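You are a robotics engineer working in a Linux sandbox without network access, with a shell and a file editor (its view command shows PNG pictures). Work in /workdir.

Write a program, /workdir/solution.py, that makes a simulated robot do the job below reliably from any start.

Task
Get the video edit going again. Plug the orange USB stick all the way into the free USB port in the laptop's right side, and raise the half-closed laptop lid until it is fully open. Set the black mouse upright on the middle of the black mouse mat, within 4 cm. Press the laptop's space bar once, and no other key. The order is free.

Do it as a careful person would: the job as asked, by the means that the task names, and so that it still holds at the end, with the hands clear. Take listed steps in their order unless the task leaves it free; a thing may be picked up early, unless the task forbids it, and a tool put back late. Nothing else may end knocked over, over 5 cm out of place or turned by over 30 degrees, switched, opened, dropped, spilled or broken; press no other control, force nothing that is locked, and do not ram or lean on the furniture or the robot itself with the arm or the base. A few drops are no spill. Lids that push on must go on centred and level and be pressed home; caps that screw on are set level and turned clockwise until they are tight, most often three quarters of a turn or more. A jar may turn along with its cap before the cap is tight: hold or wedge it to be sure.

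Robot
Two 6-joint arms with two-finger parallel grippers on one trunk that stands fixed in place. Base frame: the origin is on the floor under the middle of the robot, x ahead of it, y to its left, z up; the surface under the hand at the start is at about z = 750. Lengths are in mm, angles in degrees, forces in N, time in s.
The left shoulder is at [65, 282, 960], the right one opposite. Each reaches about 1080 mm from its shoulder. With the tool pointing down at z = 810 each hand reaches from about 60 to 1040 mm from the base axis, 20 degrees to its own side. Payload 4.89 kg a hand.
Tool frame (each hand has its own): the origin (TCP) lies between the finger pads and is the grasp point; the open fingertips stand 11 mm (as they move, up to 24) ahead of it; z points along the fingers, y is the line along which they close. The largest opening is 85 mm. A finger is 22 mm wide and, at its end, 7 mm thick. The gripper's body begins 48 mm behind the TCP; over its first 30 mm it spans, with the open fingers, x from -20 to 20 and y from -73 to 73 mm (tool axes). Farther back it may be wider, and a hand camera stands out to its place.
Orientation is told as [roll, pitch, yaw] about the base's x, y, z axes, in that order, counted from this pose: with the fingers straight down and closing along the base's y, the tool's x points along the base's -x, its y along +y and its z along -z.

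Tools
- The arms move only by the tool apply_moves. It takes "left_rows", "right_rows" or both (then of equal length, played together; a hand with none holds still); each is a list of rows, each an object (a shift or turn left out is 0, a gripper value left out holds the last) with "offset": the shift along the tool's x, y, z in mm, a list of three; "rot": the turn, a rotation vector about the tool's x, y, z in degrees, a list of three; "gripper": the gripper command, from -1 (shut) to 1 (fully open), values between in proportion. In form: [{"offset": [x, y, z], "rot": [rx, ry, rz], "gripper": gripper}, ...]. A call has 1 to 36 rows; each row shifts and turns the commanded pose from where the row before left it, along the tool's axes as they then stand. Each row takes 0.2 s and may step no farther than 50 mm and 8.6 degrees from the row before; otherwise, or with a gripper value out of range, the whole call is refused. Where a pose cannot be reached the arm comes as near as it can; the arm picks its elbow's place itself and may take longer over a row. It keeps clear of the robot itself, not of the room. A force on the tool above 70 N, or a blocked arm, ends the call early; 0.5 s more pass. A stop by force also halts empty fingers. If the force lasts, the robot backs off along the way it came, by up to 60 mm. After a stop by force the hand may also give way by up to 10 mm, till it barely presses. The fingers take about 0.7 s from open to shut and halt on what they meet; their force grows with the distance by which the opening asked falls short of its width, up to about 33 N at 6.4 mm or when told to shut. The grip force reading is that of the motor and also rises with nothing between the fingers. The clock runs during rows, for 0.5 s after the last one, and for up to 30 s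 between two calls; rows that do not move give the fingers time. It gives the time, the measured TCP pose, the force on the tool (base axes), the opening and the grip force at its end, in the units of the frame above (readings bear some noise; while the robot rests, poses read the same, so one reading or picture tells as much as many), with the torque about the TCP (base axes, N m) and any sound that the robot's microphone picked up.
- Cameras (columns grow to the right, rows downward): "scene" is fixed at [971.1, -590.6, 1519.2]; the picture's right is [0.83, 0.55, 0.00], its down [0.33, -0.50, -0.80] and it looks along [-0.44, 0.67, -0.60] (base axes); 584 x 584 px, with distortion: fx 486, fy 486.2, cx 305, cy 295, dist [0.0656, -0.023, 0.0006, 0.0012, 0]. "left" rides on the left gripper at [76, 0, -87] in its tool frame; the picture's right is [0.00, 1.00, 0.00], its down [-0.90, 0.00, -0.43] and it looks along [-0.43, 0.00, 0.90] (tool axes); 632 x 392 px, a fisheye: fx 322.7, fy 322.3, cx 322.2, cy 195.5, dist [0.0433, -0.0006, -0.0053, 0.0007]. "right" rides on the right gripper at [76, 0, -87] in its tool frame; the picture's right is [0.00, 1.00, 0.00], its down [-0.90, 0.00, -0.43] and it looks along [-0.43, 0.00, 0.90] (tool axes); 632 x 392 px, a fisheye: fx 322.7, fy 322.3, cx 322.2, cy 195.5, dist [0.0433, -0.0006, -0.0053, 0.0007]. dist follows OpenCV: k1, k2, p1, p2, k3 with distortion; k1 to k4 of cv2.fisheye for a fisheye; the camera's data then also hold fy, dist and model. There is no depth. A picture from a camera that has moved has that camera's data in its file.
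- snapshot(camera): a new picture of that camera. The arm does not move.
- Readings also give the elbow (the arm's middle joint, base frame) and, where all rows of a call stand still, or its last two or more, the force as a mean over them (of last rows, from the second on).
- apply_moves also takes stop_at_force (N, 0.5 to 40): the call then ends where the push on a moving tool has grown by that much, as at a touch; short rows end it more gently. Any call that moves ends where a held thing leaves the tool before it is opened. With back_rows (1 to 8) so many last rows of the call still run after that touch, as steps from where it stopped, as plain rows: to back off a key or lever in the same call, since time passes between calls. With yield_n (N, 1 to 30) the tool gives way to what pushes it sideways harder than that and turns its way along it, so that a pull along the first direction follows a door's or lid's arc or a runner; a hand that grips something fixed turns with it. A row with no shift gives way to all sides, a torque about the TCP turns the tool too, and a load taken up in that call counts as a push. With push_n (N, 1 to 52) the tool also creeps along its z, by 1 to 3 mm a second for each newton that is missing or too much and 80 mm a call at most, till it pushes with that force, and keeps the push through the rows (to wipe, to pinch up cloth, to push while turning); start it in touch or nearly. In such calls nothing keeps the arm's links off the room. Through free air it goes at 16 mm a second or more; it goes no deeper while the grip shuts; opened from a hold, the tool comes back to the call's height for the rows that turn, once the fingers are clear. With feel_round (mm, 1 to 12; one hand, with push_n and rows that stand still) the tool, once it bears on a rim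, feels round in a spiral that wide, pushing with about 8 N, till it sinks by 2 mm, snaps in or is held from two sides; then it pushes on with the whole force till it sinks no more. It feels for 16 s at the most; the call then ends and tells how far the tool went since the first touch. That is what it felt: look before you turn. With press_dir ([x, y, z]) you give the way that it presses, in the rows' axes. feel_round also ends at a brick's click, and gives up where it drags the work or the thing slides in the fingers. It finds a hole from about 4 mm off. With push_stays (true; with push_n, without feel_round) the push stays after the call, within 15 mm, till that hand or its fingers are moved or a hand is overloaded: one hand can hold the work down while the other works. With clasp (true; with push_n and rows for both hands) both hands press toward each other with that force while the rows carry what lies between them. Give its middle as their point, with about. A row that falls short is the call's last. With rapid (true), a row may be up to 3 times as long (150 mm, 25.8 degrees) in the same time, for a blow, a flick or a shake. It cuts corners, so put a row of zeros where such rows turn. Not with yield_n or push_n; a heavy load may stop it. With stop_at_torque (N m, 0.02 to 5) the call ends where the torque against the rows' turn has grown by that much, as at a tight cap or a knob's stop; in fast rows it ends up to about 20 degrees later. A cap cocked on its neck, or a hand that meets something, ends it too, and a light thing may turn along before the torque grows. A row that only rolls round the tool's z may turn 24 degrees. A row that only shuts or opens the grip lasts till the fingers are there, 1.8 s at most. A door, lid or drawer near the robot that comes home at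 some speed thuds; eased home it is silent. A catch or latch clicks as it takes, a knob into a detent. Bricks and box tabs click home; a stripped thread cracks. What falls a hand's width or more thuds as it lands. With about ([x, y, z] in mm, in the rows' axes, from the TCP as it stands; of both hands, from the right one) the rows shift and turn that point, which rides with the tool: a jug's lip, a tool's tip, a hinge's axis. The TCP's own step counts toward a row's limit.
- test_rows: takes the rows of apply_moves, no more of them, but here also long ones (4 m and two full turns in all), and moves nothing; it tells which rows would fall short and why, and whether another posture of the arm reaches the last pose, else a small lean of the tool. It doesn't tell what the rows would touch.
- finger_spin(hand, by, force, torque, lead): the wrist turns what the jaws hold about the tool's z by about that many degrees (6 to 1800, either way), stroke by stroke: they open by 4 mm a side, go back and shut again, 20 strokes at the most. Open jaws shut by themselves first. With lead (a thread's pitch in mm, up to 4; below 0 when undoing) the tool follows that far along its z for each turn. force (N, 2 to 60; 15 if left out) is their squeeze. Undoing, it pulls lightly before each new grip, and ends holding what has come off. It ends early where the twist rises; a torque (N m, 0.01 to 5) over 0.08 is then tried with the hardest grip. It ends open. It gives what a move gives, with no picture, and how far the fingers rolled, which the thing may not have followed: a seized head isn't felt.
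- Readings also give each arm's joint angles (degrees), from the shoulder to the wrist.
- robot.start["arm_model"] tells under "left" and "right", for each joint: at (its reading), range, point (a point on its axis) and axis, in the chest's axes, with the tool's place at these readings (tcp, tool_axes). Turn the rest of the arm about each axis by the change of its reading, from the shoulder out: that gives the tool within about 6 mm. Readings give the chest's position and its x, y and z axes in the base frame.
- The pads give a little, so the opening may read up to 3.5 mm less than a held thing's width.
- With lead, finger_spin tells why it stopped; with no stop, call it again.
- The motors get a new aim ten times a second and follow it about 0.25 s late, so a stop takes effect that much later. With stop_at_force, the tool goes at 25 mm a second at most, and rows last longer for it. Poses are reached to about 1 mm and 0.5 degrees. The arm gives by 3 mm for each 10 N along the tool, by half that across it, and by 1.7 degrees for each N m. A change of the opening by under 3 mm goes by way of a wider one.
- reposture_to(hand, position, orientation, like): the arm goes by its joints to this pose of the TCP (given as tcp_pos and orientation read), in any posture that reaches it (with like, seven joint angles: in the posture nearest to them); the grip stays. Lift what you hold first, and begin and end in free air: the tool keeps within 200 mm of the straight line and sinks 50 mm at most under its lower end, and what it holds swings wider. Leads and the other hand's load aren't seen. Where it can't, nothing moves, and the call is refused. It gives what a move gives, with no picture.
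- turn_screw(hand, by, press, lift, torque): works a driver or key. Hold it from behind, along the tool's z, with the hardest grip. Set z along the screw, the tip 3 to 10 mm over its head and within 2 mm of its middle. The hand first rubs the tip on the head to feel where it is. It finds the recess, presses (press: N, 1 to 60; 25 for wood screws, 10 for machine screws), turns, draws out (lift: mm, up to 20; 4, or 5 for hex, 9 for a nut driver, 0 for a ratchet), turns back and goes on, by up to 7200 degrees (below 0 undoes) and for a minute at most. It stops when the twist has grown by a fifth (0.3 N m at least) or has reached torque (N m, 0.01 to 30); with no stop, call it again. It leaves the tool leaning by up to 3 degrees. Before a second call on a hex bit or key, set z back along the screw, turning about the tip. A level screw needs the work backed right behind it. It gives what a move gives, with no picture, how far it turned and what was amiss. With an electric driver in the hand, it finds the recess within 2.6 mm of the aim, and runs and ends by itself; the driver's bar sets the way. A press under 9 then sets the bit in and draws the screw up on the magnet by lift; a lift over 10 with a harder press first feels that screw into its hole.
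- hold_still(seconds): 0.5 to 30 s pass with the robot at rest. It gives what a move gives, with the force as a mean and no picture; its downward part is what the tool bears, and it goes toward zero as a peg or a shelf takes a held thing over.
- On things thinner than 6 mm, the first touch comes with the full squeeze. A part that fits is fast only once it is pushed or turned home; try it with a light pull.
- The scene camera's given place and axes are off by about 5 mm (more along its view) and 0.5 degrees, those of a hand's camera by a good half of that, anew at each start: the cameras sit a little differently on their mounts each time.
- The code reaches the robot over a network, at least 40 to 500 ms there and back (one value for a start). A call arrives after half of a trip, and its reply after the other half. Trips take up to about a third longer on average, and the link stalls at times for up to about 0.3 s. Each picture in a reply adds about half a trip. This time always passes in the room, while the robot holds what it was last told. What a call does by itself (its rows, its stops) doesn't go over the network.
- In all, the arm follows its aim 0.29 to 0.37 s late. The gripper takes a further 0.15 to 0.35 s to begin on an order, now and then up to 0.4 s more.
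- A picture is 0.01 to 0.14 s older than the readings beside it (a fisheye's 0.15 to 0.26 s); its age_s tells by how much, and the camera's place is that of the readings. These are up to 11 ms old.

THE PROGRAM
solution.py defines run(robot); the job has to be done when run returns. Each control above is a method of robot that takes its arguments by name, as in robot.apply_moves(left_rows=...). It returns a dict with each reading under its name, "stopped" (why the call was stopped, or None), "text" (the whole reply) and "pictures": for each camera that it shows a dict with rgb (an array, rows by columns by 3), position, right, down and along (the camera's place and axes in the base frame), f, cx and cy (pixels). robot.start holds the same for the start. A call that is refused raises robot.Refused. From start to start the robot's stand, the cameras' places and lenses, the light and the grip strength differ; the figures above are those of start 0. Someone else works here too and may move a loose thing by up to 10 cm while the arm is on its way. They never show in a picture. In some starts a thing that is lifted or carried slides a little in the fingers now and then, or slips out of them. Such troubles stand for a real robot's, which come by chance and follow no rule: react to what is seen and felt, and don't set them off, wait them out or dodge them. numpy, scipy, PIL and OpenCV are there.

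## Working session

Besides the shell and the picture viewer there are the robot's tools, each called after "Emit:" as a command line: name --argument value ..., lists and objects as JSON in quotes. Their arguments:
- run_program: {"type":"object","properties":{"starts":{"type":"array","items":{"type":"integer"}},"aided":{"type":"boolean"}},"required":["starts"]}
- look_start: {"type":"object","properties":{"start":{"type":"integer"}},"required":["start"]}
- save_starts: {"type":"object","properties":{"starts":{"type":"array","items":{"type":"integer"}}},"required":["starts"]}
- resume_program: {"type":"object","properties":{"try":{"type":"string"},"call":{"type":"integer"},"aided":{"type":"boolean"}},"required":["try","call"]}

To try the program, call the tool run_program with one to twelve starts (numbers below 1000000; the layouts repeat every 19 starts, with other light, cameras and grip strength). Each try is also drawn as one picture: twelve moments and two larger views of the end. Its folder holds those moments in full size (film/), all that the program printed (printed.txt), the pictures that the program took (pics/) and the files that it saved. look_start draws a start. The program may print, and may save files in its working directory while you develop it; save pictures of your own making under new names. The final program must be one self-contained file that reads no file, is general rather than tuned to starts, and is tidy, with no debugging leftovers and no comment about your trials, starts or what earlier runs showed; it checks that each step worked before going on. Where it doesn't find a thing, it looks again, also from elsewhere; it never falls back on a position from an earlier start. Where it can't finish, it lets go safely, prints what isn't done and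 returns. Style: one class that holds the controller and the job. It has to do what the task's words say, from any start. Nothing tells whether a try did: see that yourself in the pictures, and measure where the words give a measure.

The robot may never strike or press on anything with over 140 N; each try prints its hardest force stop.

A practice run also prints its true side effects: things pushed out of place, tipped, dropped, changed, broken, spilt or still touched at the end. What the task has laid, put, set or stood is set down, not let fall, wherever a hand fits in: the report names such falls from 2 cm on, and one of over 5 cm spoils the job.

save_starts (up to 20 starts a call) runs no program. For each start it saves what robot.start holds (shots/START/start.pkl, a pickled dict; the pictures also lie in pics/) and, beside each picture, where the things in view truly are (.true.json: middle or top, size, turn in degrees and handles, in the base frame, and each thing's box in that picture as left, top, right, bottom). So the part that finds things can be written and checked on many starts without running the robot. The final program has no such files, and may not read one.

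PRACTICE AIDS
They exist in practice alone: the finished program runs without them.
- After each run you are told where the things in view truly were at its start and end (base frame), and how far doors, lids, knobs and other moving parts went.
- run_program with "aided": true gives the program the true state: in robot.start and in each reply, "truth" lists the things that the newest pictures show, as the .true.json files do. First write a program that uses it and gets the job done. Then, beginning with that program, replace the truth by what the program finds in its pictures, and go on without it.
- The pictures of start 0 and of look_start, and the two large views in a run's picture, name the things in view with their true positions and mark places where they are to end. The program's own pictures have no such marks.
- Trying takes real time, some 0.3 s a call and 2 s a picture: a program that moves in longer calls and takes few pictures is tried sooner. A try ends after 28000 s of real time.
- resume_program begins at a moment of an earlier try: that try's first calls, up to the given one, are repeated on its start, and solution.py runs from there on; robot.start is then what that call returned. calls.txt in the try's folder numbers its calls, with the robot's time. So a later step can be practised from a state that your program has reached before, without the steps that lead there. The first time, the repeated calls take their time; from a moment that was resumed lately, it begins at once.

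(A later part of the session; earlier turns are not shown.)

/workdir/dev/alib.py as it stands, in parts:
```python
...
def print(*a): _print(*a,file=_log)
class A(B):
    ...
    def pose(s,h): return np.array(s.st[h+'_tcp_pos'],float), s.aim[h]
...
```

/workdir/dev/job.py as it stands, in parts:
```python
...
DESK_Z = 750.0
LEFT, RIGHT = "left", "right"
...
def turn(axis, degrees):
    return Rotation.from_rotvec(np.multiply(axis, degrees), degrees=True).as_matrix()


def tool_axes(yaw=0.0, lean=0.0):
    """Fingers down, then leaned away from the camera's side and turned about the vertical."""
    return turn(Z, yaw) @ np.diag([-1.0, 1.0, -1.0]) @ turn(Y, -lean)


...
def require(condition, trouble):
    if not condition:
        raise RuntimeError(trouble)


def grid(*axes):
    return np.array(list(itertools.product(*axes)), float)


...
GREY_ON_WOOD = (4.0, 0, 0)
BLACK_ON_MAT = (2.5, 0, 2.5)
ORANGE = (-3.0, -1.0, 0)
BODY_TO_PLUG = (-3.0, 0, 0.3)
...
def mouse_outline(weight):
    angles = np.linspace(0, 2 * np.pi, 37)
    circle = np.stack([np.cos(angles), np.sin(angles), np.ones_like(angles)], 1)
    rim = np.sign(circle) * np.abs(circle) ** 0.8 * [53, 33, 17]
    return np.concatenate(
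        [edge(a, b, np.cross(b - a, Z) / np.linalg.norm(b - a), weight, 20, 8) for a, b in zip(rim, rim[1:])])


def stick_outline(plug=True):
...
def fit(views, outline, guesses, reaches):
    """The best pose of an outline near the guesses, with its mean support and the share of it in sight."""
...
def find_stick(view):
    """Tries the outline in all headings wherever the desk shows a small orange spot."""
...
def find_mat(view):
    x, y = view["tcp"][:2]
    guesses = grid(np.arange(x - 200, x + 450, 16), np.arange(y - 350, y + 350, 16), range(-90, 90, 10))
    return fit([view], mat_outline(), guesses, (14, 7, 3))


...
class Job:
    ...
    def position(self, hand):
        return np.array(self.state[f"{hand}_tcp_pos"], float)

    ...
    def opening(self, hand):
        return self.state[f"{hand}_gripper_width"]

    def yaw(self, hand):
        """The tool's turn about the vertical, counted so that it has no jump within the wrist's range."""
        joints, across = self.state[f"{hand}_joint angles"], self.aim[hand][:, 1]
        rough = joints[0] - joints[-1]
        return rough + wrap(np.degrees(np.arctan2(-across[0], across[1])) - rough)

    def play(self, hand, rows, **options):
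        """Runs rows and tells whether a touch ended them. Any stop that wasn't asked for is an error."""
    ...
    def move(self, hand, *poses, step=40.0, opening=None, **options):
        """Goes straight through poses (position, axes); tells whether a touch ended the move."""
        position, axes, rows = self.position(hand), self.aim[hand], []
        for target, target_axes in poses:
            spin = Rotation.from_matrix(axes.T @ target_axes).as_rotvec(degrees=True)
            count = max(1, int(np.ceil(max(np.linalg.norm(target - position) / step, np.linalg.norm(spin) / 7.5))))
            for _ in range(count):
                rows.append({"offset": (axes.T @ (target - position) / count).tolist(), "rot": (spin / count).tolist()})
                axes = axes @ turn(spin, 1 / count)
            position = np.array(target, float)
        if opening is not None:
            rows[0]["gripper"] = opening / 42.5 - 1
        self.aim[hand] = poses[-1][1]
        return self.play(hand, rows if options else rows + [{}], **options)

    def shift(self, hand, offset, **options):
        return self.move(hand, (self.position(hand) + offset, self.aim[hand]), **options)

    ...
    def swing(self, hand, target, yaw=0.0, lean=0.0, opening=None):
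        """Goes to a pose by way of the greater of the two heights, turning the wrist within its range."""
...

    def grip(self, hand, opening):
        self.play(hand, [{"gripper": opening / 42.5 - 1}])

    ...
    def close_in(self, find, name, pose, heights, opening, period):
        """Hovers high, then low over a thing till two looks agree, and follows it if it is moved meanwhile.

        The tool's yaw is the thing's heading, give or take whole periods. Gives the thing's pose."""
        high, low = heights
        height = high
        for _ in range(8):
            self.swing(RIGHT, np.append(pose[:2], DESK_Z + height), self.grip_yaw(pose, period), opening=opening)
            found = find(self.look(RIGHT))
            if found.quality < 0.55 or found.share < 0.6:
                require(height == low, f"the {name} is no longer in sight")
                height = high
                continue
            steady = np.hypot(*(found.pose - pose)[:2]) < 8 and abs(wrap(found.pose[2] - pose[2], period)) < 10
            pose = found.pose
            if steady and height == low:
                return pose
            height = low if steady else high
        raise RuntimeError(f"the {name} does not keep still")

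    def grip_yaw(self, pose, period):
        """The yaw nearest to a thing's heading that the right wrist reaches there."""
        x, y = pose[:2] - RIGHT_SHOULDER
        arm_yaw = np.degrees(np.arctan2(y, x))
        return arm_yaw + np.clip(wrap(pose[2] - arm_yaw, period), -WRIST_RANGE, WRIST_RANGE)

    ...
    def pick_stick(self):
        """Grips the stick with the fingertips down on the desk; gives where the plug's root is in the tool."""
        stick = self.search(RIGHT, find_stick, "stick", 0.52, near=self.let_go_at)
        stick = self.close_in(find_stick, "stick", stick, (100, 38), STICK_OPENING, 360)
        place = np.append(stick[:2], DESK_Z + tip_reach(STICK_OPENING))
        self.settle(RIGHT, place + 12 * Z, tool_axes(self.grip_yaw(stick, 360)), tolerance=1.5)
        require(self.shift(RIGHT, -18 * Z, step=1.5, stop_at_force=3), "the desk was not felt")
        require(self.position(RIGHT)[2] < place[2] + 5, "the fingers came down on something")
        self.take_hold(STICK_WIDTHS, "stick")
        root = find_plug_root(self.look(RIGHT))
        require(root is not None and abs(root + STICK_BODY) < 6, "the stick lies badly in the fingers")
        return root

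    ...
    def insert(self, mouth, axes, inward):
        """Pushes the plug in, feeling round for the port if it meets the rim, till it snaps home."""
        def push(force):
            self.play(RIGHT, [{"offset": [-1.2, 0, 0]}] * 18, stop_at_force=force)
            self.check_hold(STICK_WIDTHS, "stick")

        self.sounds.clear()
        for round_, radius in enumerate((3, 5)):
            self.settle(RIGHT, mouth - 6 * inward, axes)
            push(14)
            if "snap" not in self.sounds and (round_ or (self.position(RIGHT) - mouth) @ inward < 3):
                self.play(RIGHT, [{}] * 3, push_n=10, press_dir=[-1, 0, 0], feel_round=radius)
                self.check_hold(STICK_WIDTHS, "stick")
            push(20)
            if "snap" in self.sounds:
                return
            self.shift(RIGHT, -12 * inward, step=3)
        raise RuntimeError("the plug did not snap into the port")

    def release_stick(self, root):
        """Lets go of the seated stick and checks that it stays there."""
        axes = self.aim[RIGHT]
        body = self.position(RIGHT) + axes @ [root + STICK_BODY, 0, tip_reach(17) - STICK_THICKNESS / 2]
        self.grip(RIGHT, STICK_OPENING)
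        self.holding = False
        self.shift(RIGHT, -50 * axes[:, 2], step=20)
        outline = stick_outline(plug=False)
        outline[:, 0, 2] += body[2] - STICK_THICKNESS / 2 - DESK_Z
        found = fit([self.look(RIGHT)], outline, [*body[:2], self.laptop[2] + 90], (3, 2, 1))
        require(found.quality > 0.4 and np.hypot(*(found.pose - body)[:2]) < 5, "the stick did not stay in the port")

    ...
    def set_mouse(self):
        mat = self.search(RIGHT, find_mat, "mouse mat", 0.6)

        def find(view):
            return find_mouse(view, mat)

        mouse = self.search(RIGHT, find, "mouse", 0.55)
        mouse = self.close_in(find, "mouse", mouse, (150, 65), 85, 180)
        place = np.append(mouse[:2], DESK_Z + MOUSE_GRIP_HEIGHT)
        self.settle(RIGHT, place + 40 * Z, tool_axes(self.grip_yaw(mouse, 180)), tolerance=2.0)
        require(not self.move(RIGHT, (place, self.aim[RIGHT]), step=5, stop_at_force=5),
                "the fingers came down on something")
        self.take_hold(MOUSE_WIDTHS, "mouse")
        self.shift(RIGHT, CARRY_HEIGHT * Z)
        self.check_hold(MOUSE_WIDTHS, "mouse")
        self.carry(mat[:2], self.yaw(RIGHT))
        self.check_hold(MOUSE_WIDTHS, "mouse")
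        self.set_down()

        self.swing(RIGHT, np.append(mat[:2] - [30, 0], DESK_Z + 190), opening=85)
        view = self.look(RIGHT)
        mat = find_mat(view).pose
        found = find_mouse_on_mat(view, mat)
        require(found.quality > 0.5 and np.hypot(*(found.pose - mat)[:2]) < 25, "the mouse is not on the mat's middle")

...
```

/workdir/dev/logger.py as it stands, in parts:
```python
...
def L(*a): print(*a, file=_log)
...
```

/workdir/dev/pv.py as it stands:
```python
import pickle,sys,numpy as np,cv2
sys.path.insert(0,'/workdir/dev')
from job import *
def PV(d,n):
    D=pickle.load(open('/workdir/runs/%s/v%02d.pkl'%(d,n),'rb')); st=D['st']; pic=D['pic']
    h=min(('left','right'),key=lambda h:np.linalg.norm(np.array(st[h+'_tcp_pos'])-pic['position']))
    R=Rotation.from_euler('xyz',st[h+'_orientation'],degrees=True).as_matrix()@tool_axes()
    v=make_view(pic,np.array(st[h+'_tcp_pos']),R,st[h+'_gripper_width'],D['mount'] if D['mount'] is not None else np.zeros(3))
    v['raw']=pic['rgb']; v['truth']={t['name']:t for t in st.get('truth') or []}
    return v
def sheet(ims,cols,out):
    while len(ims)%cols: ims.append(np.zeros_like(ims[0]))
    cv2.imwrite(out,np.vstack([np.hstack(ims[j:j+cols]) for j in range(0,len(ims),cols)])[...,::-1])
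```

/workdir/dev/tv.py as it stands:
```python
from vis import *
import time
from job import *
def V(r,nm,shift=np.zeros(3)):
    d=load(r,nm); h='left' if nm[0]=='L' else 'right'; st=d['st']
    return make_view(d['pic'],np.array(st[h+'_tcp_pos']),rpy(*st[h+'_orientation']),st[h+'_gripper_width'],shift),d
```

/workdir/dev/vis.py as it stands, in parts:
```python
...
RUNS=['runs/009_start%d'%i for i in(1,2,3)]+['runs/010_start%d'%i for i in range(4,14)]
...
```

```bash
cd /workdir; cat > /tmp/a.py <<'E'
import sys; sys.path.insert(0,'/workdir/dev')
from pv import *
np.set_printoptions(suppress=True,precision=1,linewidth=200)
R=[('026_start3',17),('026_start5',15)]+[('027_start%d'%s,22 if s in(4,8) else 15) for s in (1,4,6,8,14,15,16,17)]
def F(view,mat,w,re):
    guesses = grid(range(-100, 101, 10), range(-140, 141, 10), range(-90, 90, 15)) @ turn(Z, mat[2]).T + mat
    return fit([view], mouse_outline(w), guesses, re)
for d,n in R:
    v=PV(d,n+5); t=np.array(v['truth']['computer mouse']['centre'],float)
    m=find_mat(v).pose; e=[PV(d,n+1),PV(d,n),PV(d,n-1)]
    out=[]
    for w,re in [((2.5,0,2.5),(8,4,2)),((1,0,4),(8,4,2)),((0,0,4),(8,4,2)),((1,0,3),(8,4,3))]:
        f=F(v,m,w,re); g=[F(x,m,w,re) for x in e]
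        out.append('%.2f/%s %s'%(f.quality,','.join('%.2f(%.1f)'%(a.quality,a.share) for a in g),(f.pose-[t[0]-4,t[1],0])))
    print(d[4:],*out,sep=' | ')
E
python3 /tmp/a.py
```

```text
start3 | 0.73/0.42(1.0),0.62(0.8),0.58(0.7) [ 0.1 -3.4 -4.1] | 0.87/0.37(1.0),0.63(0.8),0.66(0.8) [-0.3 -3.  -3. ] | 0.87/0.28(1.0),0.59(0.8),0.65(0.8) [-0.3 -3.  -2.6] | 0.84/0.40(1.0),0.65(0.8),0.67(0.8) [-0.1 -1.6 -6. ]
start5 | 0.68/0.41(1.0),0.59(0.9),0.61(0.7) [-0.4 -4.7 -3.1] | 0.84/0.32(1.0),0.66(0.8),0.61(0.8) [-0.4 -4.7 -3.1] | 0.84/0.27(0.9),0.63(0.9),0.60(0.8) [-0.4 -4.7 -2.7] | 0.84/0.35(1.0),0.66(0.8),0.52(1.0) [ 0.2 -2.9 -6. ]
start1 | 0.60/0.37(1.0),0.52(0.8),0.40(1.0) [-0.7 -3.4 -2.9] | 0.78/0.48(0.8),0.45(1.0),0.52(0.8) [ 0.4 -1.6 -4.7] | 0.80/0.51(0.8),0.44(1.0),0.51(0.8) [ 0.4 -1.6 -4.7] | 0.74/0.46(0.8),0.52(0.9),0.44(1.0) [-0.2 -1.8 -5.1]
start4 | 0.68/0.39(1.0),0.62(0.8),0.52(0.9) [ 0.4 -4.1 -2.9] | 0.85/0.48(1.0),0.64(0.8),0.66(0.8) [ 0.8 -4.1 -2.4] | 0.85/0.49(1.0),0.66(0.8),0.59(0.8) [ 0.8 -4.1 -2. ] | 0.84/0.50(1.0),0.65(0.8),0.68(0.8) [ 0.6 -2.5 -4.8]
start6 | 0.55/0.42(1.0),0.57(0.8),0.44(1.0) [ 0.2 -4.5 -2. ] | 0.75/0.37(1.0),0.58(0.8),0.59(0.8) [ 0.1 -4.7 -2.9] | 0.76/0.28(1.0),0.42(0.9),0.42(1.0) [ 0.1 -4.7 -2.9] | 0.74/0.41(1.0),0.61(0.8),0.46(1.0) [-0.2 -2.7 -4.6]
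start8 | 0.63/0.41(1.0),0.64(0.8),0.41(1.0) [ 0.  -4.4 -2.7] | 0.80/0.34(1.0),0.66(0.8),0.73(0.8) [ 1.6 -1.6 -6.6] | 0.80/0.49(0.7),0.63(0.8),0.73(0.8) [ 1.6 -1.6 -6.6] | 0.79/0.35(1.0),0.68(0.8),0.68(0.8) [ 0.6 -2.2 -5.1]
start14 | 0.74/0.43(1.0),0.60(0.8),0.60(0.8) [-1.6 -4.2 -2.1] | 0.89/0.36(1.0),0.59(0.8),0.63(0.8) [-1.6 -4.2 -2.1] | 0.91/0.50(0.7),0.59(0.8),0.62(0.8) [-1.6 -3.8 -2.1] | 0.89/0.38(1.0),0.63(0.8),0.69(0.8) [-0.8 -1.8 -4.2]
start15 | 0.59/0.41(1.0),0.49(0.8),0.39(1.0) [-1.  -2.5 -3.6] | 0.74/0.30(1.0),0.54(0.8),0.61(0.8) [-1.  -2.5 -3.1] | 0.76/0.31(0.9),0.53(0.8),0.58(0.8) [-1.4 -2.1 -3.1] | 0.79/0.33(1.0),0.42(1.0),0.61(0.7) [-0.8 -0.1 -6.6]
start16 | 0.54/0.37(1.0),0.53(0.7),0.49(0.7) [-0.5 -4.7 -5.7] | 0.64/0.48(1.0),0.40(1.0),0.40(1.0) [ -1.4  -2.7 -14.1] | 0.65/0.50(1.0),0.39(1.0),0.59(0.7) [-0.5 -4.3 -1.4] | 0.66/0.49(1.0),0.43(1.0),0.41(1.0) [-0.5 -2.5 -6. ]
start17 | 0.66/0.39(1.0),0.55(0.8),0.47(1.0) [ 1.7 -2.7  2.3] | 0.82/0.30(1.0),0.45(1.0),0.64(0.8) [ 1.7 -3.1  1.5] | 0.83/0.27(0.8),0.44(0.9),0.63(0.8) [ 1.7 -3.1  1.5] | 0.85/0.32(1.0),0.56(0.9),0.50(1.0) [ 0.9 -3.5  2.7]
```

```bash
cd /workdir; sed -i 's/for w,re in .*/for w,re in [((-4,0,4),(8,4,2)),((-8,0,3),(8,4,2)),((-12,0,2),(8,4,2)),((-8,0,3),(8,4,3))]:/' /tmp/a.py; python3 /tmp/a.py
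```

```text
start3 | 0.93/0.45(1.0),0.45(1.0),0.45(1.0) [-0.3 -3.  -3.9] | 0.89/0.55(1.0),0.36(1.0),0.40(1.0) [ 0.1 -2.2 -3.2] | 0.82/0.62(1.0),0.41(1.0),0.42(0.8) [ 0.9 -0.6 -1.4] | 0.94/0.59(1.0),0.38(1.0),0.35(1.0) [ 0.5 -2.4 -4.9]
start5 | 0.87/0.39(0.7),0.49(1.0),0.42(1.0) [-0.4 -4.3 -1.8] | 0.79/0.57(1.0),0.37(1.0),0.51(0.8) [ 0.8  0.5 -3.1] | 0.86/0.63(1.0),0.45(0.9),0.33(1.0) [-0.5 -1.6 -1. ] | 0.94/0.64(1.0),0.56(0.9),0.50(0.8) [ 0.8 -2.7 -5.3]
start1 | 0.79/0.71(0.7),0.39(1.0),0.33(1.0) [-0.  -2.4  1.8] | 0.84/0.76(0.7),0.36(1.0),0.33(0.8) [-0.  -2.   1.8] | 0.89/0.62(1.0),0.39(1.0),0.39(0.7) [ 0.5 -0.6 -0.1] | 0.88/0.81(0.7),0.40(0.9),0.41(0.8) [-0.  -0.4  0.1]
start4 | 0.86/0.58(1.0),0.63(0.8),0.52(0.8) [ 0.8 -3.3 -0.7] | 0.85/0.62(1.0),0.54(0.8),0.45(0.8) [ 0.8 -2.9 -0.7] | 0.79/0.60(1.0),0.43(0.9),0.37(0.9) [ 0.8 -1.7  0.2] | 0.92/0.69(1.0),0.56(0.8),0.48(0.8) [ 1.8 -2.3 -2.6]
start6 | 0.84/0.50(0.7),0.51(0.8),0.45(0.8) [ 0.5 -4.3 -4.6] | 0.87/0.46(1.0),0.43(0.9),0.36(0.9) [-0.3 -3.5 -4.6] | 0.87/0.57(1.0),0.44(0.9),0.44(0.7) [ 0.2 -0.5  1.5] | 0.90/0.55(1.0),0.52(0.8),0.53(0.7) [-0.3 -2.5 -3.5]
start8 | 0.84/0.53(0.7),0.62(0.8),0.45(0.9) [ 1.2 -1.6 -6.6] | 0.81/0.44(0.8),0.47(1.0),0.41(0.9) [ 1.6 -1.2 -3.1] | 0.74/0.62(1.0),0.45(0.9),0.34(0.8) [ 0.8 -0.8  0.6] | 0.89/0.78(0.5),0.43(0.9),0.46(0.8) [ 0.6 -2.2 -4.4]
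start14 | 0.92/0.51(0.7),0.49(0.9),0.59(0.8) [-1.6 -3.8 -1.6] | 0.90/0.46(0.9),0.47(0.9),0.43(1.0) [-1.6 -3.4 -1.2] | 0.77/0.62(1.0),0.46(0.8),0.38(1.0) [-0.6 -1.8  2.8] | 0.93/0.53(0.7),0.56(0.7),0.47(0.9) [-1.2 -2.2 -3.4]
start15 | 0.80/0.44(1.0),0.39(1.0),0.41(0.8) [-1.1 -2.4 -3.1] | 0.80/0.54(1.0),0.42(0.9),0.40(0.8) [-0.3 -1.2  0.3] | 0.79/0.64(1.0),0.38(1.0),0.40(0.8) [-0.6  0.7 -0.9] | 0.87/0.58(1.0),0.41(1.0),0.41(0.8) [-0.3  0.8 -1.2]
start16 | 0.76/0.52(1.0),0.43(1.0),0.37(0.9) [-0.9 -4.3 -3.6] | 0.76/0.58(0.9),0.37(1.0),0.42(0.8) [-0.5 -3.1  0.3] | 0.84/0.56(0.9),0.37(1.0),0.35(0.9) [-0.9 -1.8 -0.9] | 0.85/0.76(0.8),0.47(1.0),0.35(0.8) [-0.5 -1.3 -2.1]
start17 | 0.86/0.49(0.6),0.39(0.9),0.46(0.9) [ 1.3 -3.9 -1.4] | 0.85/0.57(0.6),0.36(1.0),0.40(0.8) [ 1.3 -3.5  0.2] | 0.81/0.41(1.0),0.49(1.0),0.41(0.8) [ 1.3 -2.7 -0.7] | 0.92/0.44(0.9),0.37(1.0),0.37(1.0) [ 1.3 -3.7  0.4]
```

```bash
cd /workdir; for s in 1 6 8 4; do echo == $s; grep -E "look|n=40|FAILED" runs/027_start$s/log.txt | sed -e 's/laptop.*//; s/right usb[^c]*//' | cut -c1-150 | awk 'NR>6 && NR<24'; done
```

```text
== 1
  look 7 left 37.7 [708.3  99.5 904.2] usb stick [537.0, -100.0, 754.0] 90.0/90 computer  [435.0, -250.0, 761.0] -90.0/0
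  look 8 right 50.1 [ 469.4  -61.2 1000. ] usb stick [537.0, -100.0, 754.0] 90.0/90 computer  [435.0, -250.0, 761.0] -90.0/0
  look 9 right 51.9 [ 489.5  -98.5 1000. ] usb stick [537.0, -100.0, 754.0] 90.0/90 computer  [435.0, -250.0, 761.0] -90.0/0
  look 10 right 55.8 [ 490.9 -141.5 1090. ] usb stick [537.0, -100.0, 754.0] 90.0/90 computer  [435.0, -250.0, 761.0] -90.0/0
    fit n=40 [539.5 -99.5 182.3] q 0.57 s 1.00
  look 11 right 63.3 [539.9 -97.2 850.6] usb stick [537.0, -100.0, 754.0] 90.0/90 computer  [435.0, -250.0, 761.0] -90.0/0
    fit n=40 [543.1 -99.  181.5] q 0.84 s 1.00
  look 12 right 66.2 [ 543.3 -100.5  787.7] usb stick [537.0, -100.0, 754.0] 90.0/90 computer  [435.0, -250.0, 761.0] -90.0/0
    fit n=40 [543.5 -99.7 180. ] q 0.85 s 1.00
  look 13 right 72.6 [542.9 -98.5 774.2] usb stick [536.0, -98.0, 754.0] 90.0/90 computer  [435.0, -250.0, 761.0] -90.0/0
  look 14 right 80.0 [772.4 -32.  808.5] usb stick [777.0, -26.0, 789.0] 0.0/90 computer  [435.0, -250.0, 761.0] -90.0/0
  look 15 right 99.4 [758.6   3.7 858.3] usb stick [775.0, 5.0, 788.0] 0.0/87 computer  [435.0, -250.0, 761.0] -90.0/0
  look 16 right 106.9 [ 491.  -142.7 1089.5] usb stick [775.0, 5.0, 788.0] 0.0/88 computer  [435.0, -250.0, 761.0] -90.0/0
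  look 17 right 109.8 [ 490.3 -140.3 1089.6] usb stick [775.0, 5.0, 788.0] 0.0/88 computer  [435.0, -250.0, 761.0] -90.0/0
  look 18 right 112.8 [ 434.2 -249.   899.6] usb stick [775.0, 5.0, 788.0] 0.0/88 computer  [435.0, -250.0, 761.0] -90.0/0
  look 19 right 115.6 [ 428.7 -250.4  813.6] usb stick [775.0, 5.0, 788.0] 0.0/88 computer  [435.0, -250.0, 761.0] -90.0/0
  look 20 right 134.5 [ 666.8 -152.   941.2] usb stick [775.0, 5.0, 788.0] 0.0/88 computer  [699.0, -148.0, 764.0] -90.0/0
== 6
  look 7 left 37.1 [753.5 149.2 904.9] usb stick [587.0, -50.0, 754.0] 90.0/90 computer  [485.0, -200.0, 761.0] -90.0/0
  look 8 right 47.9 [468.5 -61.1 999.3] usb stick [587.0, -50.0, 754.0] 90.0/90 computer  [485.0, -200.0, 761.0] -90.0/0
  look 9 right 49.4 [ 493.   -97.6 1000.5] usb stick [587.0, -50.0, 754.0] 90.0/90 computer  [485.0, -200.0, 761.0] -90.0/0
  look 10 right 53.1 [ 487.2 -142.1 1089.9] usb stick [587.0, -50.0, 754.0] 90.0/90 computer  [485.0, -200.0, 761.0] -90.0/0
    fit n=40 [588.  -50.9 178.9] q 0.59 s 1.00
  look 11 right 60.1 [590.3 -50.9 850.2] usb stick [587.0, -50.0, 754.0] 90.0/90 computer  [485.0, -200.0, 761.0] -90.0/0
    fit n=40 [592.3 -49.1 181.9] q 0.87 s 1.00
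  look 12 right 62.9 [593.8 -47.1 786.3] usb stick [587.0, -50.0, 754.0] 90.0/90 computer  [485.0, -200.0, 761.0] -90.0/0
    fit n=40 [592.8 -49.3 180.8] q 0.85 s 1.00
  look 13 right 69.1 [590.8 -50.5 774.2] usb stick [587.0, -50.0, 754.0] 91.0/90 computer  [485.0, -200.0, 761.0] -90.0/0
  look 14 right 75.8 [821.9  20.8 806.9] usb stick [826.0, 25.0, 787.0] 0.0/90 computer  [485.0, -200.0, 761.0] -90.0/0
  look 15 right 89.2 [812.3  49.3 855.2] usb stick [827.0, 55.0, 788.0] 0.0/90 computer  [485.0, -200.0, 761.0] -90.0/0
  look 16 right 96.3 [ 490.6 -145.3 1086.7] usb stick [827.0, 55.0, 788.0] 0.0/90 computer  [485.0, -200.0, 761.0] -90.0/0
  look 17 right 98.8 [ 490.3 -137.8 1091. ] usb stick [827.0, 55.0, 788.0] 0.0/90 computer  [485.0, -200.0, 761.0] -90.0/0
  look 18 right 101.7 [ 480.4 -195.8  900.4] usb stick [827.0, 55.0, 788.0] 0.0/90 computer  [485.0, -200.0, 761.0] -90.0/0
  look 19 right 104.3 [ 482.5 -200.9  816.1] usb stick [827.0, 55.0, 788.0] 0.0/90 computer  [485.0, -200.0, 761.0] -90.0/0
  look 20 right 121.7 [712.7 -94.5 938.3] usb stick [827.0, 55.0, 788.0] 0.0/90 computer  [748.0, -97.0, 764.0] -90.0/0
== 8
  look 7 left 37.8 [704.9 150.8 904.7] usb stick [537.0, -50.0, 754.0] 90.0/90 computer  [435.0, -200.0, 761.0] -90.0/0
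  look 8 right 49.1 [ 469.7  -59.4 1000.3] usb stick [537.0, -50.0, 754.0] 90.0/90 computer  [435.0, -200.0, 761.0] -90.0/0
  look 9 right 50.9 [ 490.4 -101.2 1000.2] usb stick [537.0, -50.0, 754.0] 90.0/90 computer  [435.0, -200.0, 761.0] -90.0/0
  look 10 right 54.6 [ 489.6 -138.3 1089.4] usb stick [537.0, -50.0, 754.0] 90.0/90 computer  [435.0, -200.0, 761.0] -90.0/0
    fit n=40 [539.4 -52.9 178.5] q 0.68 s 1.00
  look 11 right 61.6 [541.3 -54.1 850.9] usb stick [537.0, -50.0, 754.0] 90.0/90 computer  [435.0, -200.0, 761.0] -90.0/0
    fit n=40 [542.5 -48.5 181.5] q 0.87 s 1.00
  look 12 right 64.5 [541.7 -47.4 788.9] usb stick [537.0, -50.0, 754.0] 90.0/90 computer  [435.0, -200.0, 761.0] -90.0/0
    fit n=40 [542.9 -49.  180. ] q 0.86 s 1.00
  look 13 right 70.7 [542.8 -49.6 774.2] usb stick [536.0, -50.0, 754.0] 90.0/90 computer  [435.0, -200.0, 761.0] -90.0/0
  look 14 right 77.7 [771.3  20.1 807.9] usb stick [776.0, 27.0, 787.0] 0.0/89 computer  [435.0, -200.0, 761.0] -90.0/0
  look 15 left 93.9 [706.6 250.2 942.3] usb stick [772.0, -7.0, 757.0] 0.0/90 computer  [435.0, -200.0, 761.0] -90.0/0 
  look 16 left 95.6 [703.4 150.4 906.5] usb stick [772.0, -7.0, 757.0] 0.0/90 computer  [435.0, -200.0, 761.0] -90.0/0
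  look 17 right 107.2 [741.4 -14.2 939.9] usb stick [772.0, -7.0, 757.0] 0.0/90 computer  [435.0, -200.0, 761.0] -90.0/0
    fit n=40 [771.8 -12.8  88.5] q 0.80 s 1.00
  look 18 right 111.8 [772.5 -12.8 849. ] usb stick [772.0, -7.0, 757.0] 0.0/90 computer  [435.0, -200.0, 761.0] -90.0/0
    fit n=40 [772.3 -11.4  89.3] q 0.84 s 1.00
== 4
  look 7 left 36.3 [706.8  97.7 906.9] usb stick [537.0, -100.0, 754.0] 90.0/90 computer  [435.0, -250.0, 761.0] -90.0/0
  look 8 right 48.2 [470.7 -63.2 998.9] usb stick [537.0, -100.0, 754.0] 90.0/90 computer  [435.0, -250.0, 761.0] -90.0/0
  look 9 right 49.8 [ 489.   -98.1 1000.2] usb stick [537.0, -100.0, 754.0] 90.0/90 computer  [435.0, -250.0, 761.0] -90.0/0
  look 10 right 53.2 [ 490.5 -140.3 1090. ] usb stick [537.0, -100.0, 754.0] 90.0/90 computer  [435.0, -250.0, 761.0] -90.0/0
    fit n=40 [ 539.1 -101.9  178.9] q 0.62 s 1.00
  look 11 right 60.0 [ 539.3 -100.8  854. ] usb stick [537.0, -100.0, 754.0] 90.0/90 computer  [435.0, -250.0, 761.0] -90.0/0
    fit n=40 [543.5 -99.4 180.3] q 0.88 s 1.00
  look 12 right 62.8 [545.7 -99.  786.1] usb stick [537.0, -100.0, 754.0] 90.0/90 computer  [435.0, -250.0, 761.0] -90.0/0
    fit n=40 [543.7 -99.6 180.4] q 0.84 s 1.00
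  look 13 right 68.7 [ 541.2 -100.1  774.2] usb stick [536.0, -100.0, 754.0] 90.0/90 computer  [435.0, -250.0, 761.0] -90.0/0
  look 14 right 75.5 [772.  -26.1 805.1] usb stick [777.0, -22.0, 781.0] 0.0/88 computer  [435.0, -250.0, 761.0] -90.0/0
  look 15 left 91.6 [707.8 200.6 943.2] usb stick [771.0, -58.0, 757.0] 0.0/90 computer  [435.0, -250.0, 761.0] -90.0/0 
  look 16 left 93.2 [703.8  98.5 904.2] usb stick [771.0, -58.0, 757.0] 0.0/90 computer  [435.0, -250.0, 761.0] -90.0/0
  look 17 right 106.0 [741.2 -62.4 940.8] usb stick [771.0, -58.0, 757.0] 0.0/90 computer  [435.0, -250.0, 761.0] -90.0/0
    fit n=40 [771.2 -63.   90.7] q 0.79 s 1.00
  look 18 right 110.8 [771.3 -63.  849. ] usb stick [771.0, -58.0, 757.0] 0.0/90 computer  [435.0, -250.0, 761.0] -90.0/0
    fit n=40 [771.9 -62.8  90. ] q 0.89 s 1.00
```

```bash
cd /workdir; ls runs/027_start1 | head -40; cat runs/027_start1/printed.txt; cut -c1-200 runs/027_start1/calls.txt | head -70; ls runs | tr '\n' ' '
```

```text
calls.txt
film
film.png
log.txt
pics
printed.txt
solution.py
v01.pkl
v02.pkl
v03.pkl
v04.pkl
v05.pkl
v06.pkl
v07.pkl
v08.pkl
v09.pkl
v10.pkl
v11.pkl
v12.pkl
v13.pkl
v14.pkl
v15.pkl
v16.pkl
v17.pkl
v18.pkl
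v19.pkl
v20.pkl
v21.pkl
v22.pkl
All four steps are done.
1 2.6 s apply_moves
2 2.8 s snapshot
3 4.5 s apply_moves
4 4.6 s snapshot
5 9.1 s apply_moves
6 9.2 s snapshot
7 11.7 s snapshot
8 14.1 s apply_moves
9 14.2 s snapshot
10 16.4 s apply_moves
11 17.8 s apply_moves
12 24.0 s apply_moves
13 29.2 s apply_moves
14 30.6 s apply_moves
15 32.5 s apply_moves
16 35.9 s apply_moves
17 36.0 s snapshot
18 37.7 s apply_moves
19 37.8 s snapshot
20 40.7 s apply_moves
21 42.4 s apply_moves
22 45.7 s apply_moves
23 47.1 s apply_moves
24 50.1 s apply_moves
25 50.2 s snapshot
26 51.9 s apply_moves
27 52.0 s snapshot
28 55.8 s apply_moves
29 56.0 s snapshot
30 63.3 s apply_moves
31 63.4 s snapshot
32 66.2 s apply_moves
33 66.3 s snapshot
34 68.3 s apply_moves
35 71.0 s apply_moves
36 72.6 s apply_moves
37 72.7 s snapshot
38 74.0 s apply_moves
39 78.0 s apply_moves
40 80.0 s apply_moves
41 80.1 s snapshot
42 81.4 s apply_moves
43 83.9 s apply_moves
44 93.2 s apply_moves
45 96.4 s apply_moves
46 97.6 s apply_moves
47 99.4 s apply_moves
48 99.5 s snapshot
49 101.4 s apply_moves
50 103.2 s apply_moves
51 106.9 s apply_moves
52 107.0 s snapshot
53 109.8 s apply_moves
54 109.9 s snapshot
55 112.8 s apply_moves
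56 112.9 s snapshot
57 115.6 s apply_moves
58 115.7 s snapshot
59 117.6 s apply_moves
60 120.2 s apply_moves
61 122.5 s apply_moves
62 123.8 s apply_moves
63 127.2 s apply_moves
64 128.4 s apply_moves
65 130.7 s apply_moves
66 132.3 s apply_moves
67 134.5 s apply_moves
68 134.7 s snapshot
69 137.7 s apply_moves
70 140.0 s apply_moves
002_start0 003_start0 004_start0 005_start0 006_start0 007_start0 008_start0 009_start1 009_start2 009_start3 010_start10 010_start11 010_start12 010_start13 010_start4 010_start5 010_start6 010_start7 010_start8 010_start9 011_start10 012_start10 013_start10 014_start10 015_start10 016_start10 017_start10 018_start10 019_start10 020_start10 021_start10 022_start10 023_start10 024_start10 025_start10 026_start3 026_start5 027_start1 027_start14 027_start15 027_start16 027_start17 027_start4 027_start6 027_start8 
```

```bash
cd /workdir; nproc; cat > /tmp/a.py <<'E'
import sys; sys.path.insert(0,'/workdir/dev')
from pv import *
import job
from multiprocessing import Pool
cv2.setNumThreads(1)
R=[('026_start3',17),('026_start5',15)]+[('027_start%d'%s,22 if s in(4,8) else 15) for s in (1,4,6,8,14,15,16,17)]
def one(a):
    d,n=a; out=[]
    for w in [(-3,-1,0),(-2.5,-1.5,0),(-2,-2,0),(-1,-2,0)]:
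        job.ORANGE=w; s=''
        for k in (10,11,12,n+1,n+3,n+5):
            v=PV(d,k); f=find_stick(v); t=v['truth'].get('usb stick'); e=np.hypot(*(f.pose[:2]-t['centre'][:2])) if t else -1
            s+='%.2f(%d) '%(f.quality,e)
        v=PV(d,n); t=np.array(v['truth']['usb stick']['centre'],float); body=t-[0,4.75,0]
        o=stick_outline(plug=False); o[:,0,2]+=body[2]-4-DESK_Z
        s+='seat %.2f'%fit([v],o,[*body[:2],90],(3,2,1)).quality
        out.append((w,d,s))
    return out
with Pool(4) as p: r=p.map(one,R)
for i in range(4):
    for x in r: print(*x[i])
E
time python3 /tmp/a.py
```

```text
2
(-3, -1, 0) 026_start3 0.61(4) 0.88(5) 0.83(7) 0.23(335) 0.24(359) 0.34(42) seat 0.75
(-3, -1, 0) 026_start5 0.65(3) 0.86(4) 0.86(4) 0.31(95) 0.28(591) 0.33(41) seat 0.58
(-3, -1, 0) 027_start1 0.57(2) 0.84(6) 0.85(6) 0.33(23) 0.24(593) 0.33(213) seat 0.83
(-3, -1, 0) 027_start4 0.62(2) 0.88(6) 0.84(6) 0.38(32) 0.20(603) 0.30(192) seat 0.75
(-3, -1, 0) 027_start6 0.59(1) 0.87(5) 0.85(5) 0.22(334) 0.23(264) 0.37(208) seat 0.82
(-3, -1, 0) 027_start8 0.68(3) 0.87(5) 0.86(5) 0.31(94) 0.23(391) 0.34(216) seat 0.79
(-3, -1, 0) 027_start14 0.69(1) 0.87(6) 0.85(6) 0.37(91) 0.21(263) 0.36(64) seat 0.45
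(-3, -1, 0) 027_start15 0.64(3) 0.87(6) 0.86(7) 0.23(333) 0.22(481) 0.33(79) seat 0.77
(-3, -1, 0) 027_start16 0.63(1) 0.86(6) 0.85(6) 0.36(35) 0.24(671) 0.31(193) seat 0.82
(-3, -1, 0) 027_start17 0.65(4) 0.87(4) 0.87(5) 0.26(129) 0.23(315) 0.51(193) seat 0.74
(-2.5, -1.5, 0) 026_start3 0.69(3) 0.91(5) 0.86(7) 0.24(335) 0.25(359) 0.39(42) seat 0.83
(-2.5, -1.5, 0) 026_start5 0.74(2) 0.91(4) 0.91(4) 0.30(120) 0.29(591) 0.38(59) seat 0.77
(-2.5, -1.5, 0) 027_start1 0.65(2) 0.90(6) 0.89(6) 0.36(22) 0.26(593) 0.33(70) seat 0.91
(-2.5, -1.5, 0) 027_start4 0.69(2) 0.92(6) 0.89(6) 0.40(32) 0.20(604) 0.34(64) seat 0.89
(-2.5, -1.5, 0) 027_start6 0.66(1) 0.91(5) 0.89(5) 0.23(334) 0.28(319) 0.36(208) seat 0.91
(-2.5, -1.5, 0) 027_start8 0.76(3) 0.92(5) 0.90(5) 0.32(94) 0.26(358) 0.35(48) seat 0.86
(-2.5, -1.5, 0) 027_start14 0.77(1) 0.93(6) 0.89(6) 0.38(91) 0.26(358) 0.43(64) seat 0.74
(-2.5, -1.5, 0) 027_start15 0.71(2) 0.91(6) 0.89(7) 0.24(334) 0.21(262) 0.33(79) seat 0.85
(-2.5, -1.5, 0) 027_start16 0.70(1) 0.91(6) 0.89(6) 0.37(35) 0.41(254) 0.33(82) seat 0.90
(-2.5, -1.5, 0) 027_start17 0.74(3) 0.92(4) 0.90(5) 0.29(129) 0.29(316) 0.38(49) seat 0.86
(-2, -2, 0) 026_start3 0.75(3) 0.94(5) 0.88(7) 0.25(187) 0.25(359) 0.43(61) seat 0.84
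(-2, -2, 0) 026_start5 0.80(2) 0.94(4) 0.94(4) 0.33(119) 0.30(591) 0.42(60) seat 0.83
(-2, -2, 0) 027_start1 0.71(2) 0.92(6) 0.92(6) 0.39(22) 0.28(593) 0.34(70) seat 0.94
(-2, -2, 0) 027_start4 0.75(2) 0.94(6) 0.92(6) 0.43(24) 0.20(608) 0.39(48) seat 0.93
(-2, -2, 0) 027_start6 0.72(0) 0.94(5) 0.91(5) 0.24(186) 0.27(356) 0.35(209) seat 0.94
(-2, -2, 0) 027_start8 0.82(3) 0.94(5) 0.92(5) 0.33(94) 0.27(358) 0.40(48) seat 0.89
(-2, -2, 0) 027_start14 0.83(1) 0.95(6) 0.92(6) 0.35(115) 0.27(356) 0.48(64) seat 0.86
(-2, -2, 0) 027_start15 0.77(2) 0.93(6) 0.92(7) 0.25(333) 0.22(262) 0.34(66) seat 0.88
(-2, -2, 0) 027_start16 0.75(1) 0.93(6) 0.92(6) 0.40(30) 0.21(659) 0.37(82) seat 0.93
(-2, -2, 0) 027_start17 0.80(3) 0.93(4) 0.92(5) 0.35(112) 0.25(352) 0.43(49) seat 0.91
(-1, -2, 0) 026_start3 0.75(3) 0.93(5) 0.87(7) 0.25(181) 0.25(359) 0.42(61) seat 0.84
(-1, -2, 0) 026_start5 0.80(2) 0.94(4) 0.93(4) 0.32(117) 0.26(359) 0.42(60) seat 0.84
(-1, -2, 0) 027_start1 0.72(2) 0.92(6) 0.91(6) 0.37(22) 0.27(593) 0.35(60) seat 0.94
(-1, -2, 0) 027_start4 0.74(2) 0.94(6) 0.91(6) 0.42(24) 0.19(614) 0.39(50) seat 0.93
(-1, -2, 0) 027_start6 0.71(0) 0.93(5) 0.90(5) 0.24(185) 0.27(356) 0.34(67) seat 0.94
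(-1, -2, 0) 027_start8 0.82(3) 0.94(5) 0.92(5) 0.33(93) 0.27(358) 0.40(48) seat 0.89
(-1, -2, 0) 027_start14 0.83(1) 0.95(6) 0.92(5) 0.34(115) 0.27(356) 0.48(64) seat 0.87
(-1, -2, 0) 027_start15 0.76(2) 0.93(6) 0.90(7) 0.24(333) 0.21(263) 0.34(66) seat 0.88
(-1, -2, 0) 027_start16 0.75(1) 0.93(6) 0.91(6) 0.41(30) 0.20(659) 0.36(82) seat 0.93
(-1, -2, 0) 027_start17 0.79(3) 0.93(4) 0.91(5) 0.32(117) 0.25(360) 0.42(68) seat 0.91
real	2m17.954s
user	3m33.452s
sys	0m58.061s
```

```bash
cd /workdir; python3 - <<'E'
import re
s=open('dev/job.py').read()
s=s.replace("ORANGE = (-3.0, -1.0, 0)","ORANGE = (-2.0, -2.0, 0)")
s=s.replace("BLACK_ON_MAT = (2.5, 0, 2.5)","BLACK_ON_MAT = (0, 0, 4.0)")
s=s.replace('''find_stick, "stick", 0.52, near''','''find_stick, "stick", 0.6, near''')
s=s.replace("require(found.quality > 0.4 and np.hypot","require(found.quality > 0.55 and np.hypot")
open('dev/job.py','w').write(s)
E
cat > /tmp/a.py <<'E'
import sys; sys.path.insert(0,'/workdir/dev')
from tv import *
from multiprocessing import Pool
cv2.setNumThreads(1)
def one(r):
    s=''
    for k in 'R0 R1 R2 R3 S T M N O P'.split():
        try: v,d=V(r,k)
        except Exception as e: continue
        f=find_stick(v); t=[t for t in d['st']['truth'] if t['name']=='usb stick']; e=np.hypot(*(f.pose[:2]-t[0]['centre'][:2])) if t else -1
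        s+='%s %.2f/%.1f(%d) '%(k,f.quality,f.share,e)
    return r,s
with Pool(2) as p:
    for x in p.map(one,RUNS): print(*x)
E
time python3 /tmp/a.py
```

```text
runs/009_start1 R0 0.74/1.0(7) R1 0.37/1.0(279) R2 0.38/1.0(165) R3 0.44/1.0(445) 
runs/009_start2 R0 0.83/1.0(0) R1 0.41/1.0(274) R2 0.44/1.0(163) R3 0.41/1.0(488) 
runs/009_start3 R0 0.77/1.0(8) R1 0.44/1.0(281) R2 0.40/1.0(279) R3 0.46/1.0(452) 
runs/010_start4 R0 0.74/1.0(4) R1 0.44/1.0(273) R2 0.42/1.0(154) R3 0.48/1.0(501) 
runs/010_start5 R0 0.80/1.0(5) R1 0.44/1.0(275) R2 0.42/1.0(276) R3 0.43/1.0(193) 
runs/010_start6 R0 0.75/1.0(3) R1 0.37/1.0(279) R2 0.39/1.0(166) R3 0.50/0.8(449) 
runs/010_start7 R0 0.80/1.0(8) R1 0.45/1.0(281) R2 0.43/1.0(278) R3 0.45/1.0(457) 
runs/010_start8 R0 0.82/1.0(3) R1 0.41/1.0(276) R2 0.41/1.0(275) R3 0.45/1.0(514) 
runs/010_start9 R0 0.81/1.0(3) R1 0.41/1.0(277) R2 0.42/1.0(166) R3 0.57/0.7(449) 
runs/010_start10 R0 0.80/1.0(2) R1 0.41/1.0(274) R2 0.40/1.0(163) R3 0.45/1.0(484) 
runs/010_start11 R0 0.82/1.0(4) R1 0.42/1.0(277) R2 0.40/1.0(162) R3 0.46/1.0(506) 
runs/010_start12 R0 0.79/1.0(9) R1 0.40/1.0(281) R2 0.38/1.0(165) R3 0.43/1.0(450) 
runs/010_start13 R0 0.78/1.0(1) R1 0.46/1.0(275) R2 0.43/1.0(162) R3 0.47/1.0(195) 
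real	0m34.364s
user	0m49.080s
sys	0m12.787s
```

```bash
cd /workdir; python3 - <<'E'
s=open('dev/job.py').read()
def rep(a,b):
    global s
    assert s.count(a)==1,(s.count(a),a)
    s=s.replace(a,b)
rep("return self.play(hand, rows if options else rows + [{}], **options)","return self.play(hand, rows + [{}], **options)")
rep('''    def grip(self, hand, opening):
''','''    def lower(self, target, axes):
        """Takes the right hand slowly down among the things on the desk."""
        require(not self.move(RIGHT, (target, axes), step=5, stop_at_force=5), "the fingers came down on something")

    def grip(self, hand, opening):
''')
rep('''            self.swing(RIGHT, np.append(pose[:2], DESK_Z + height), self.grip_yaw(pose, period), opening=opening)
''','''            target, yaw = np.append(pose[:2], DESK_Z + height), self.grip_yaw(pose, period)
            if height == high:
                self.swing(RIGHT, target, yaw, opening=opening)
            else:
                self.lower(target, tool_axes(yaw))
''')
rep('''        require(not self.move(RIGHT, (place, self.aim[RIGHT]), step=5, stop_at_force=5),
                "the fingers came down on something")
''','''        self.lower(place, self.aim[RIGHT])
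''')
rep('''        for round_, radius in enumerate((3, 5)):
''','''        for radius, always_feel in ((3, False), (5, True)):
''')
rep('''(round_ or (self.position''','''(always_feel or (self.position''')
open('dev/job.py','w').write(s)
E
cat > dev/inject.py <<'E'


# ---- development fault injection only ----
rng = np.random.default_rng()
class Inj(Dev):
    cnt = {}
    def bump(self, k):
        self.cnt[k] = self.cnt.get(k, 0) + 1; return self.cnt[k]
    def search(self, hand, find, name, quality, near=None):
        p = super().search(hand, find, name, quality, near)
        if name in ('stick', 'mouse') and self.bump('s' + name) == 1:
            a = rng.uniform(0, 6.28); d = np.array([100 * np.cos(a), 100 * np.sin(a), rng.uniform(-20, 20)]); L('INJ search', d); p = p + d
        return p
    def close_in(self, find, name, pose, heights, opening, period):
        p = super().close_in(find, name, pose, heights, opening, period)
        n = self.bump('c' + name)
        if n <= 2:
            d = turn(Z, p[2]) @ [0, {('stick', 1): 70, ('stick', 2): 19, ('mouse', 1): -100, ('mouse', 2): 30}[name, n], 0]; L('INJ close', d)
            z = self.position(RIGHT)[2]; p = p + d
            self.shift(RIGHT, 50 * Z); self.shift(RIGHT, d); self.shift(RIGHT, -50 * Z, step=10)
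        return p
    def drop(self):
        L('INJ drop'); self.grip(RIGHT, 85); self.shift(RIGHT, 50 * Z); self.grip(RIGHT, 0)
    def carry(self, place, yaw):
        big = self.opening(RIGHT) > 40
        if self.bump('carry%d' % big) == 1:
            f = 0.62 if big else 0.6
            super().carry(self.position(RIGHT)[:2] * (1 - f) + place * f, self.yaw(RIGHT) * (1 - f) + yaw * f); self.drop()
        super().carry(place, yaw)
    def measure_slide(self, root):
        if self.opening(RIGHT) > 10 and self.bump('slide') == 1:
            self.shift(RIGHT, 17 * Y); self.drop(); self.shift(RIGHT, -50 * Z)
        return super().measure_slide(root)
def run(robot):
    j = Inj(robot); j.run()
E
cp solution.py dev/solution_before_inject.py; cat dev/job.py dev/logger.py dev/inject.py > solution.py; python3 -c "import solution"; rm -f log.txt
```

```text
(no output)
```

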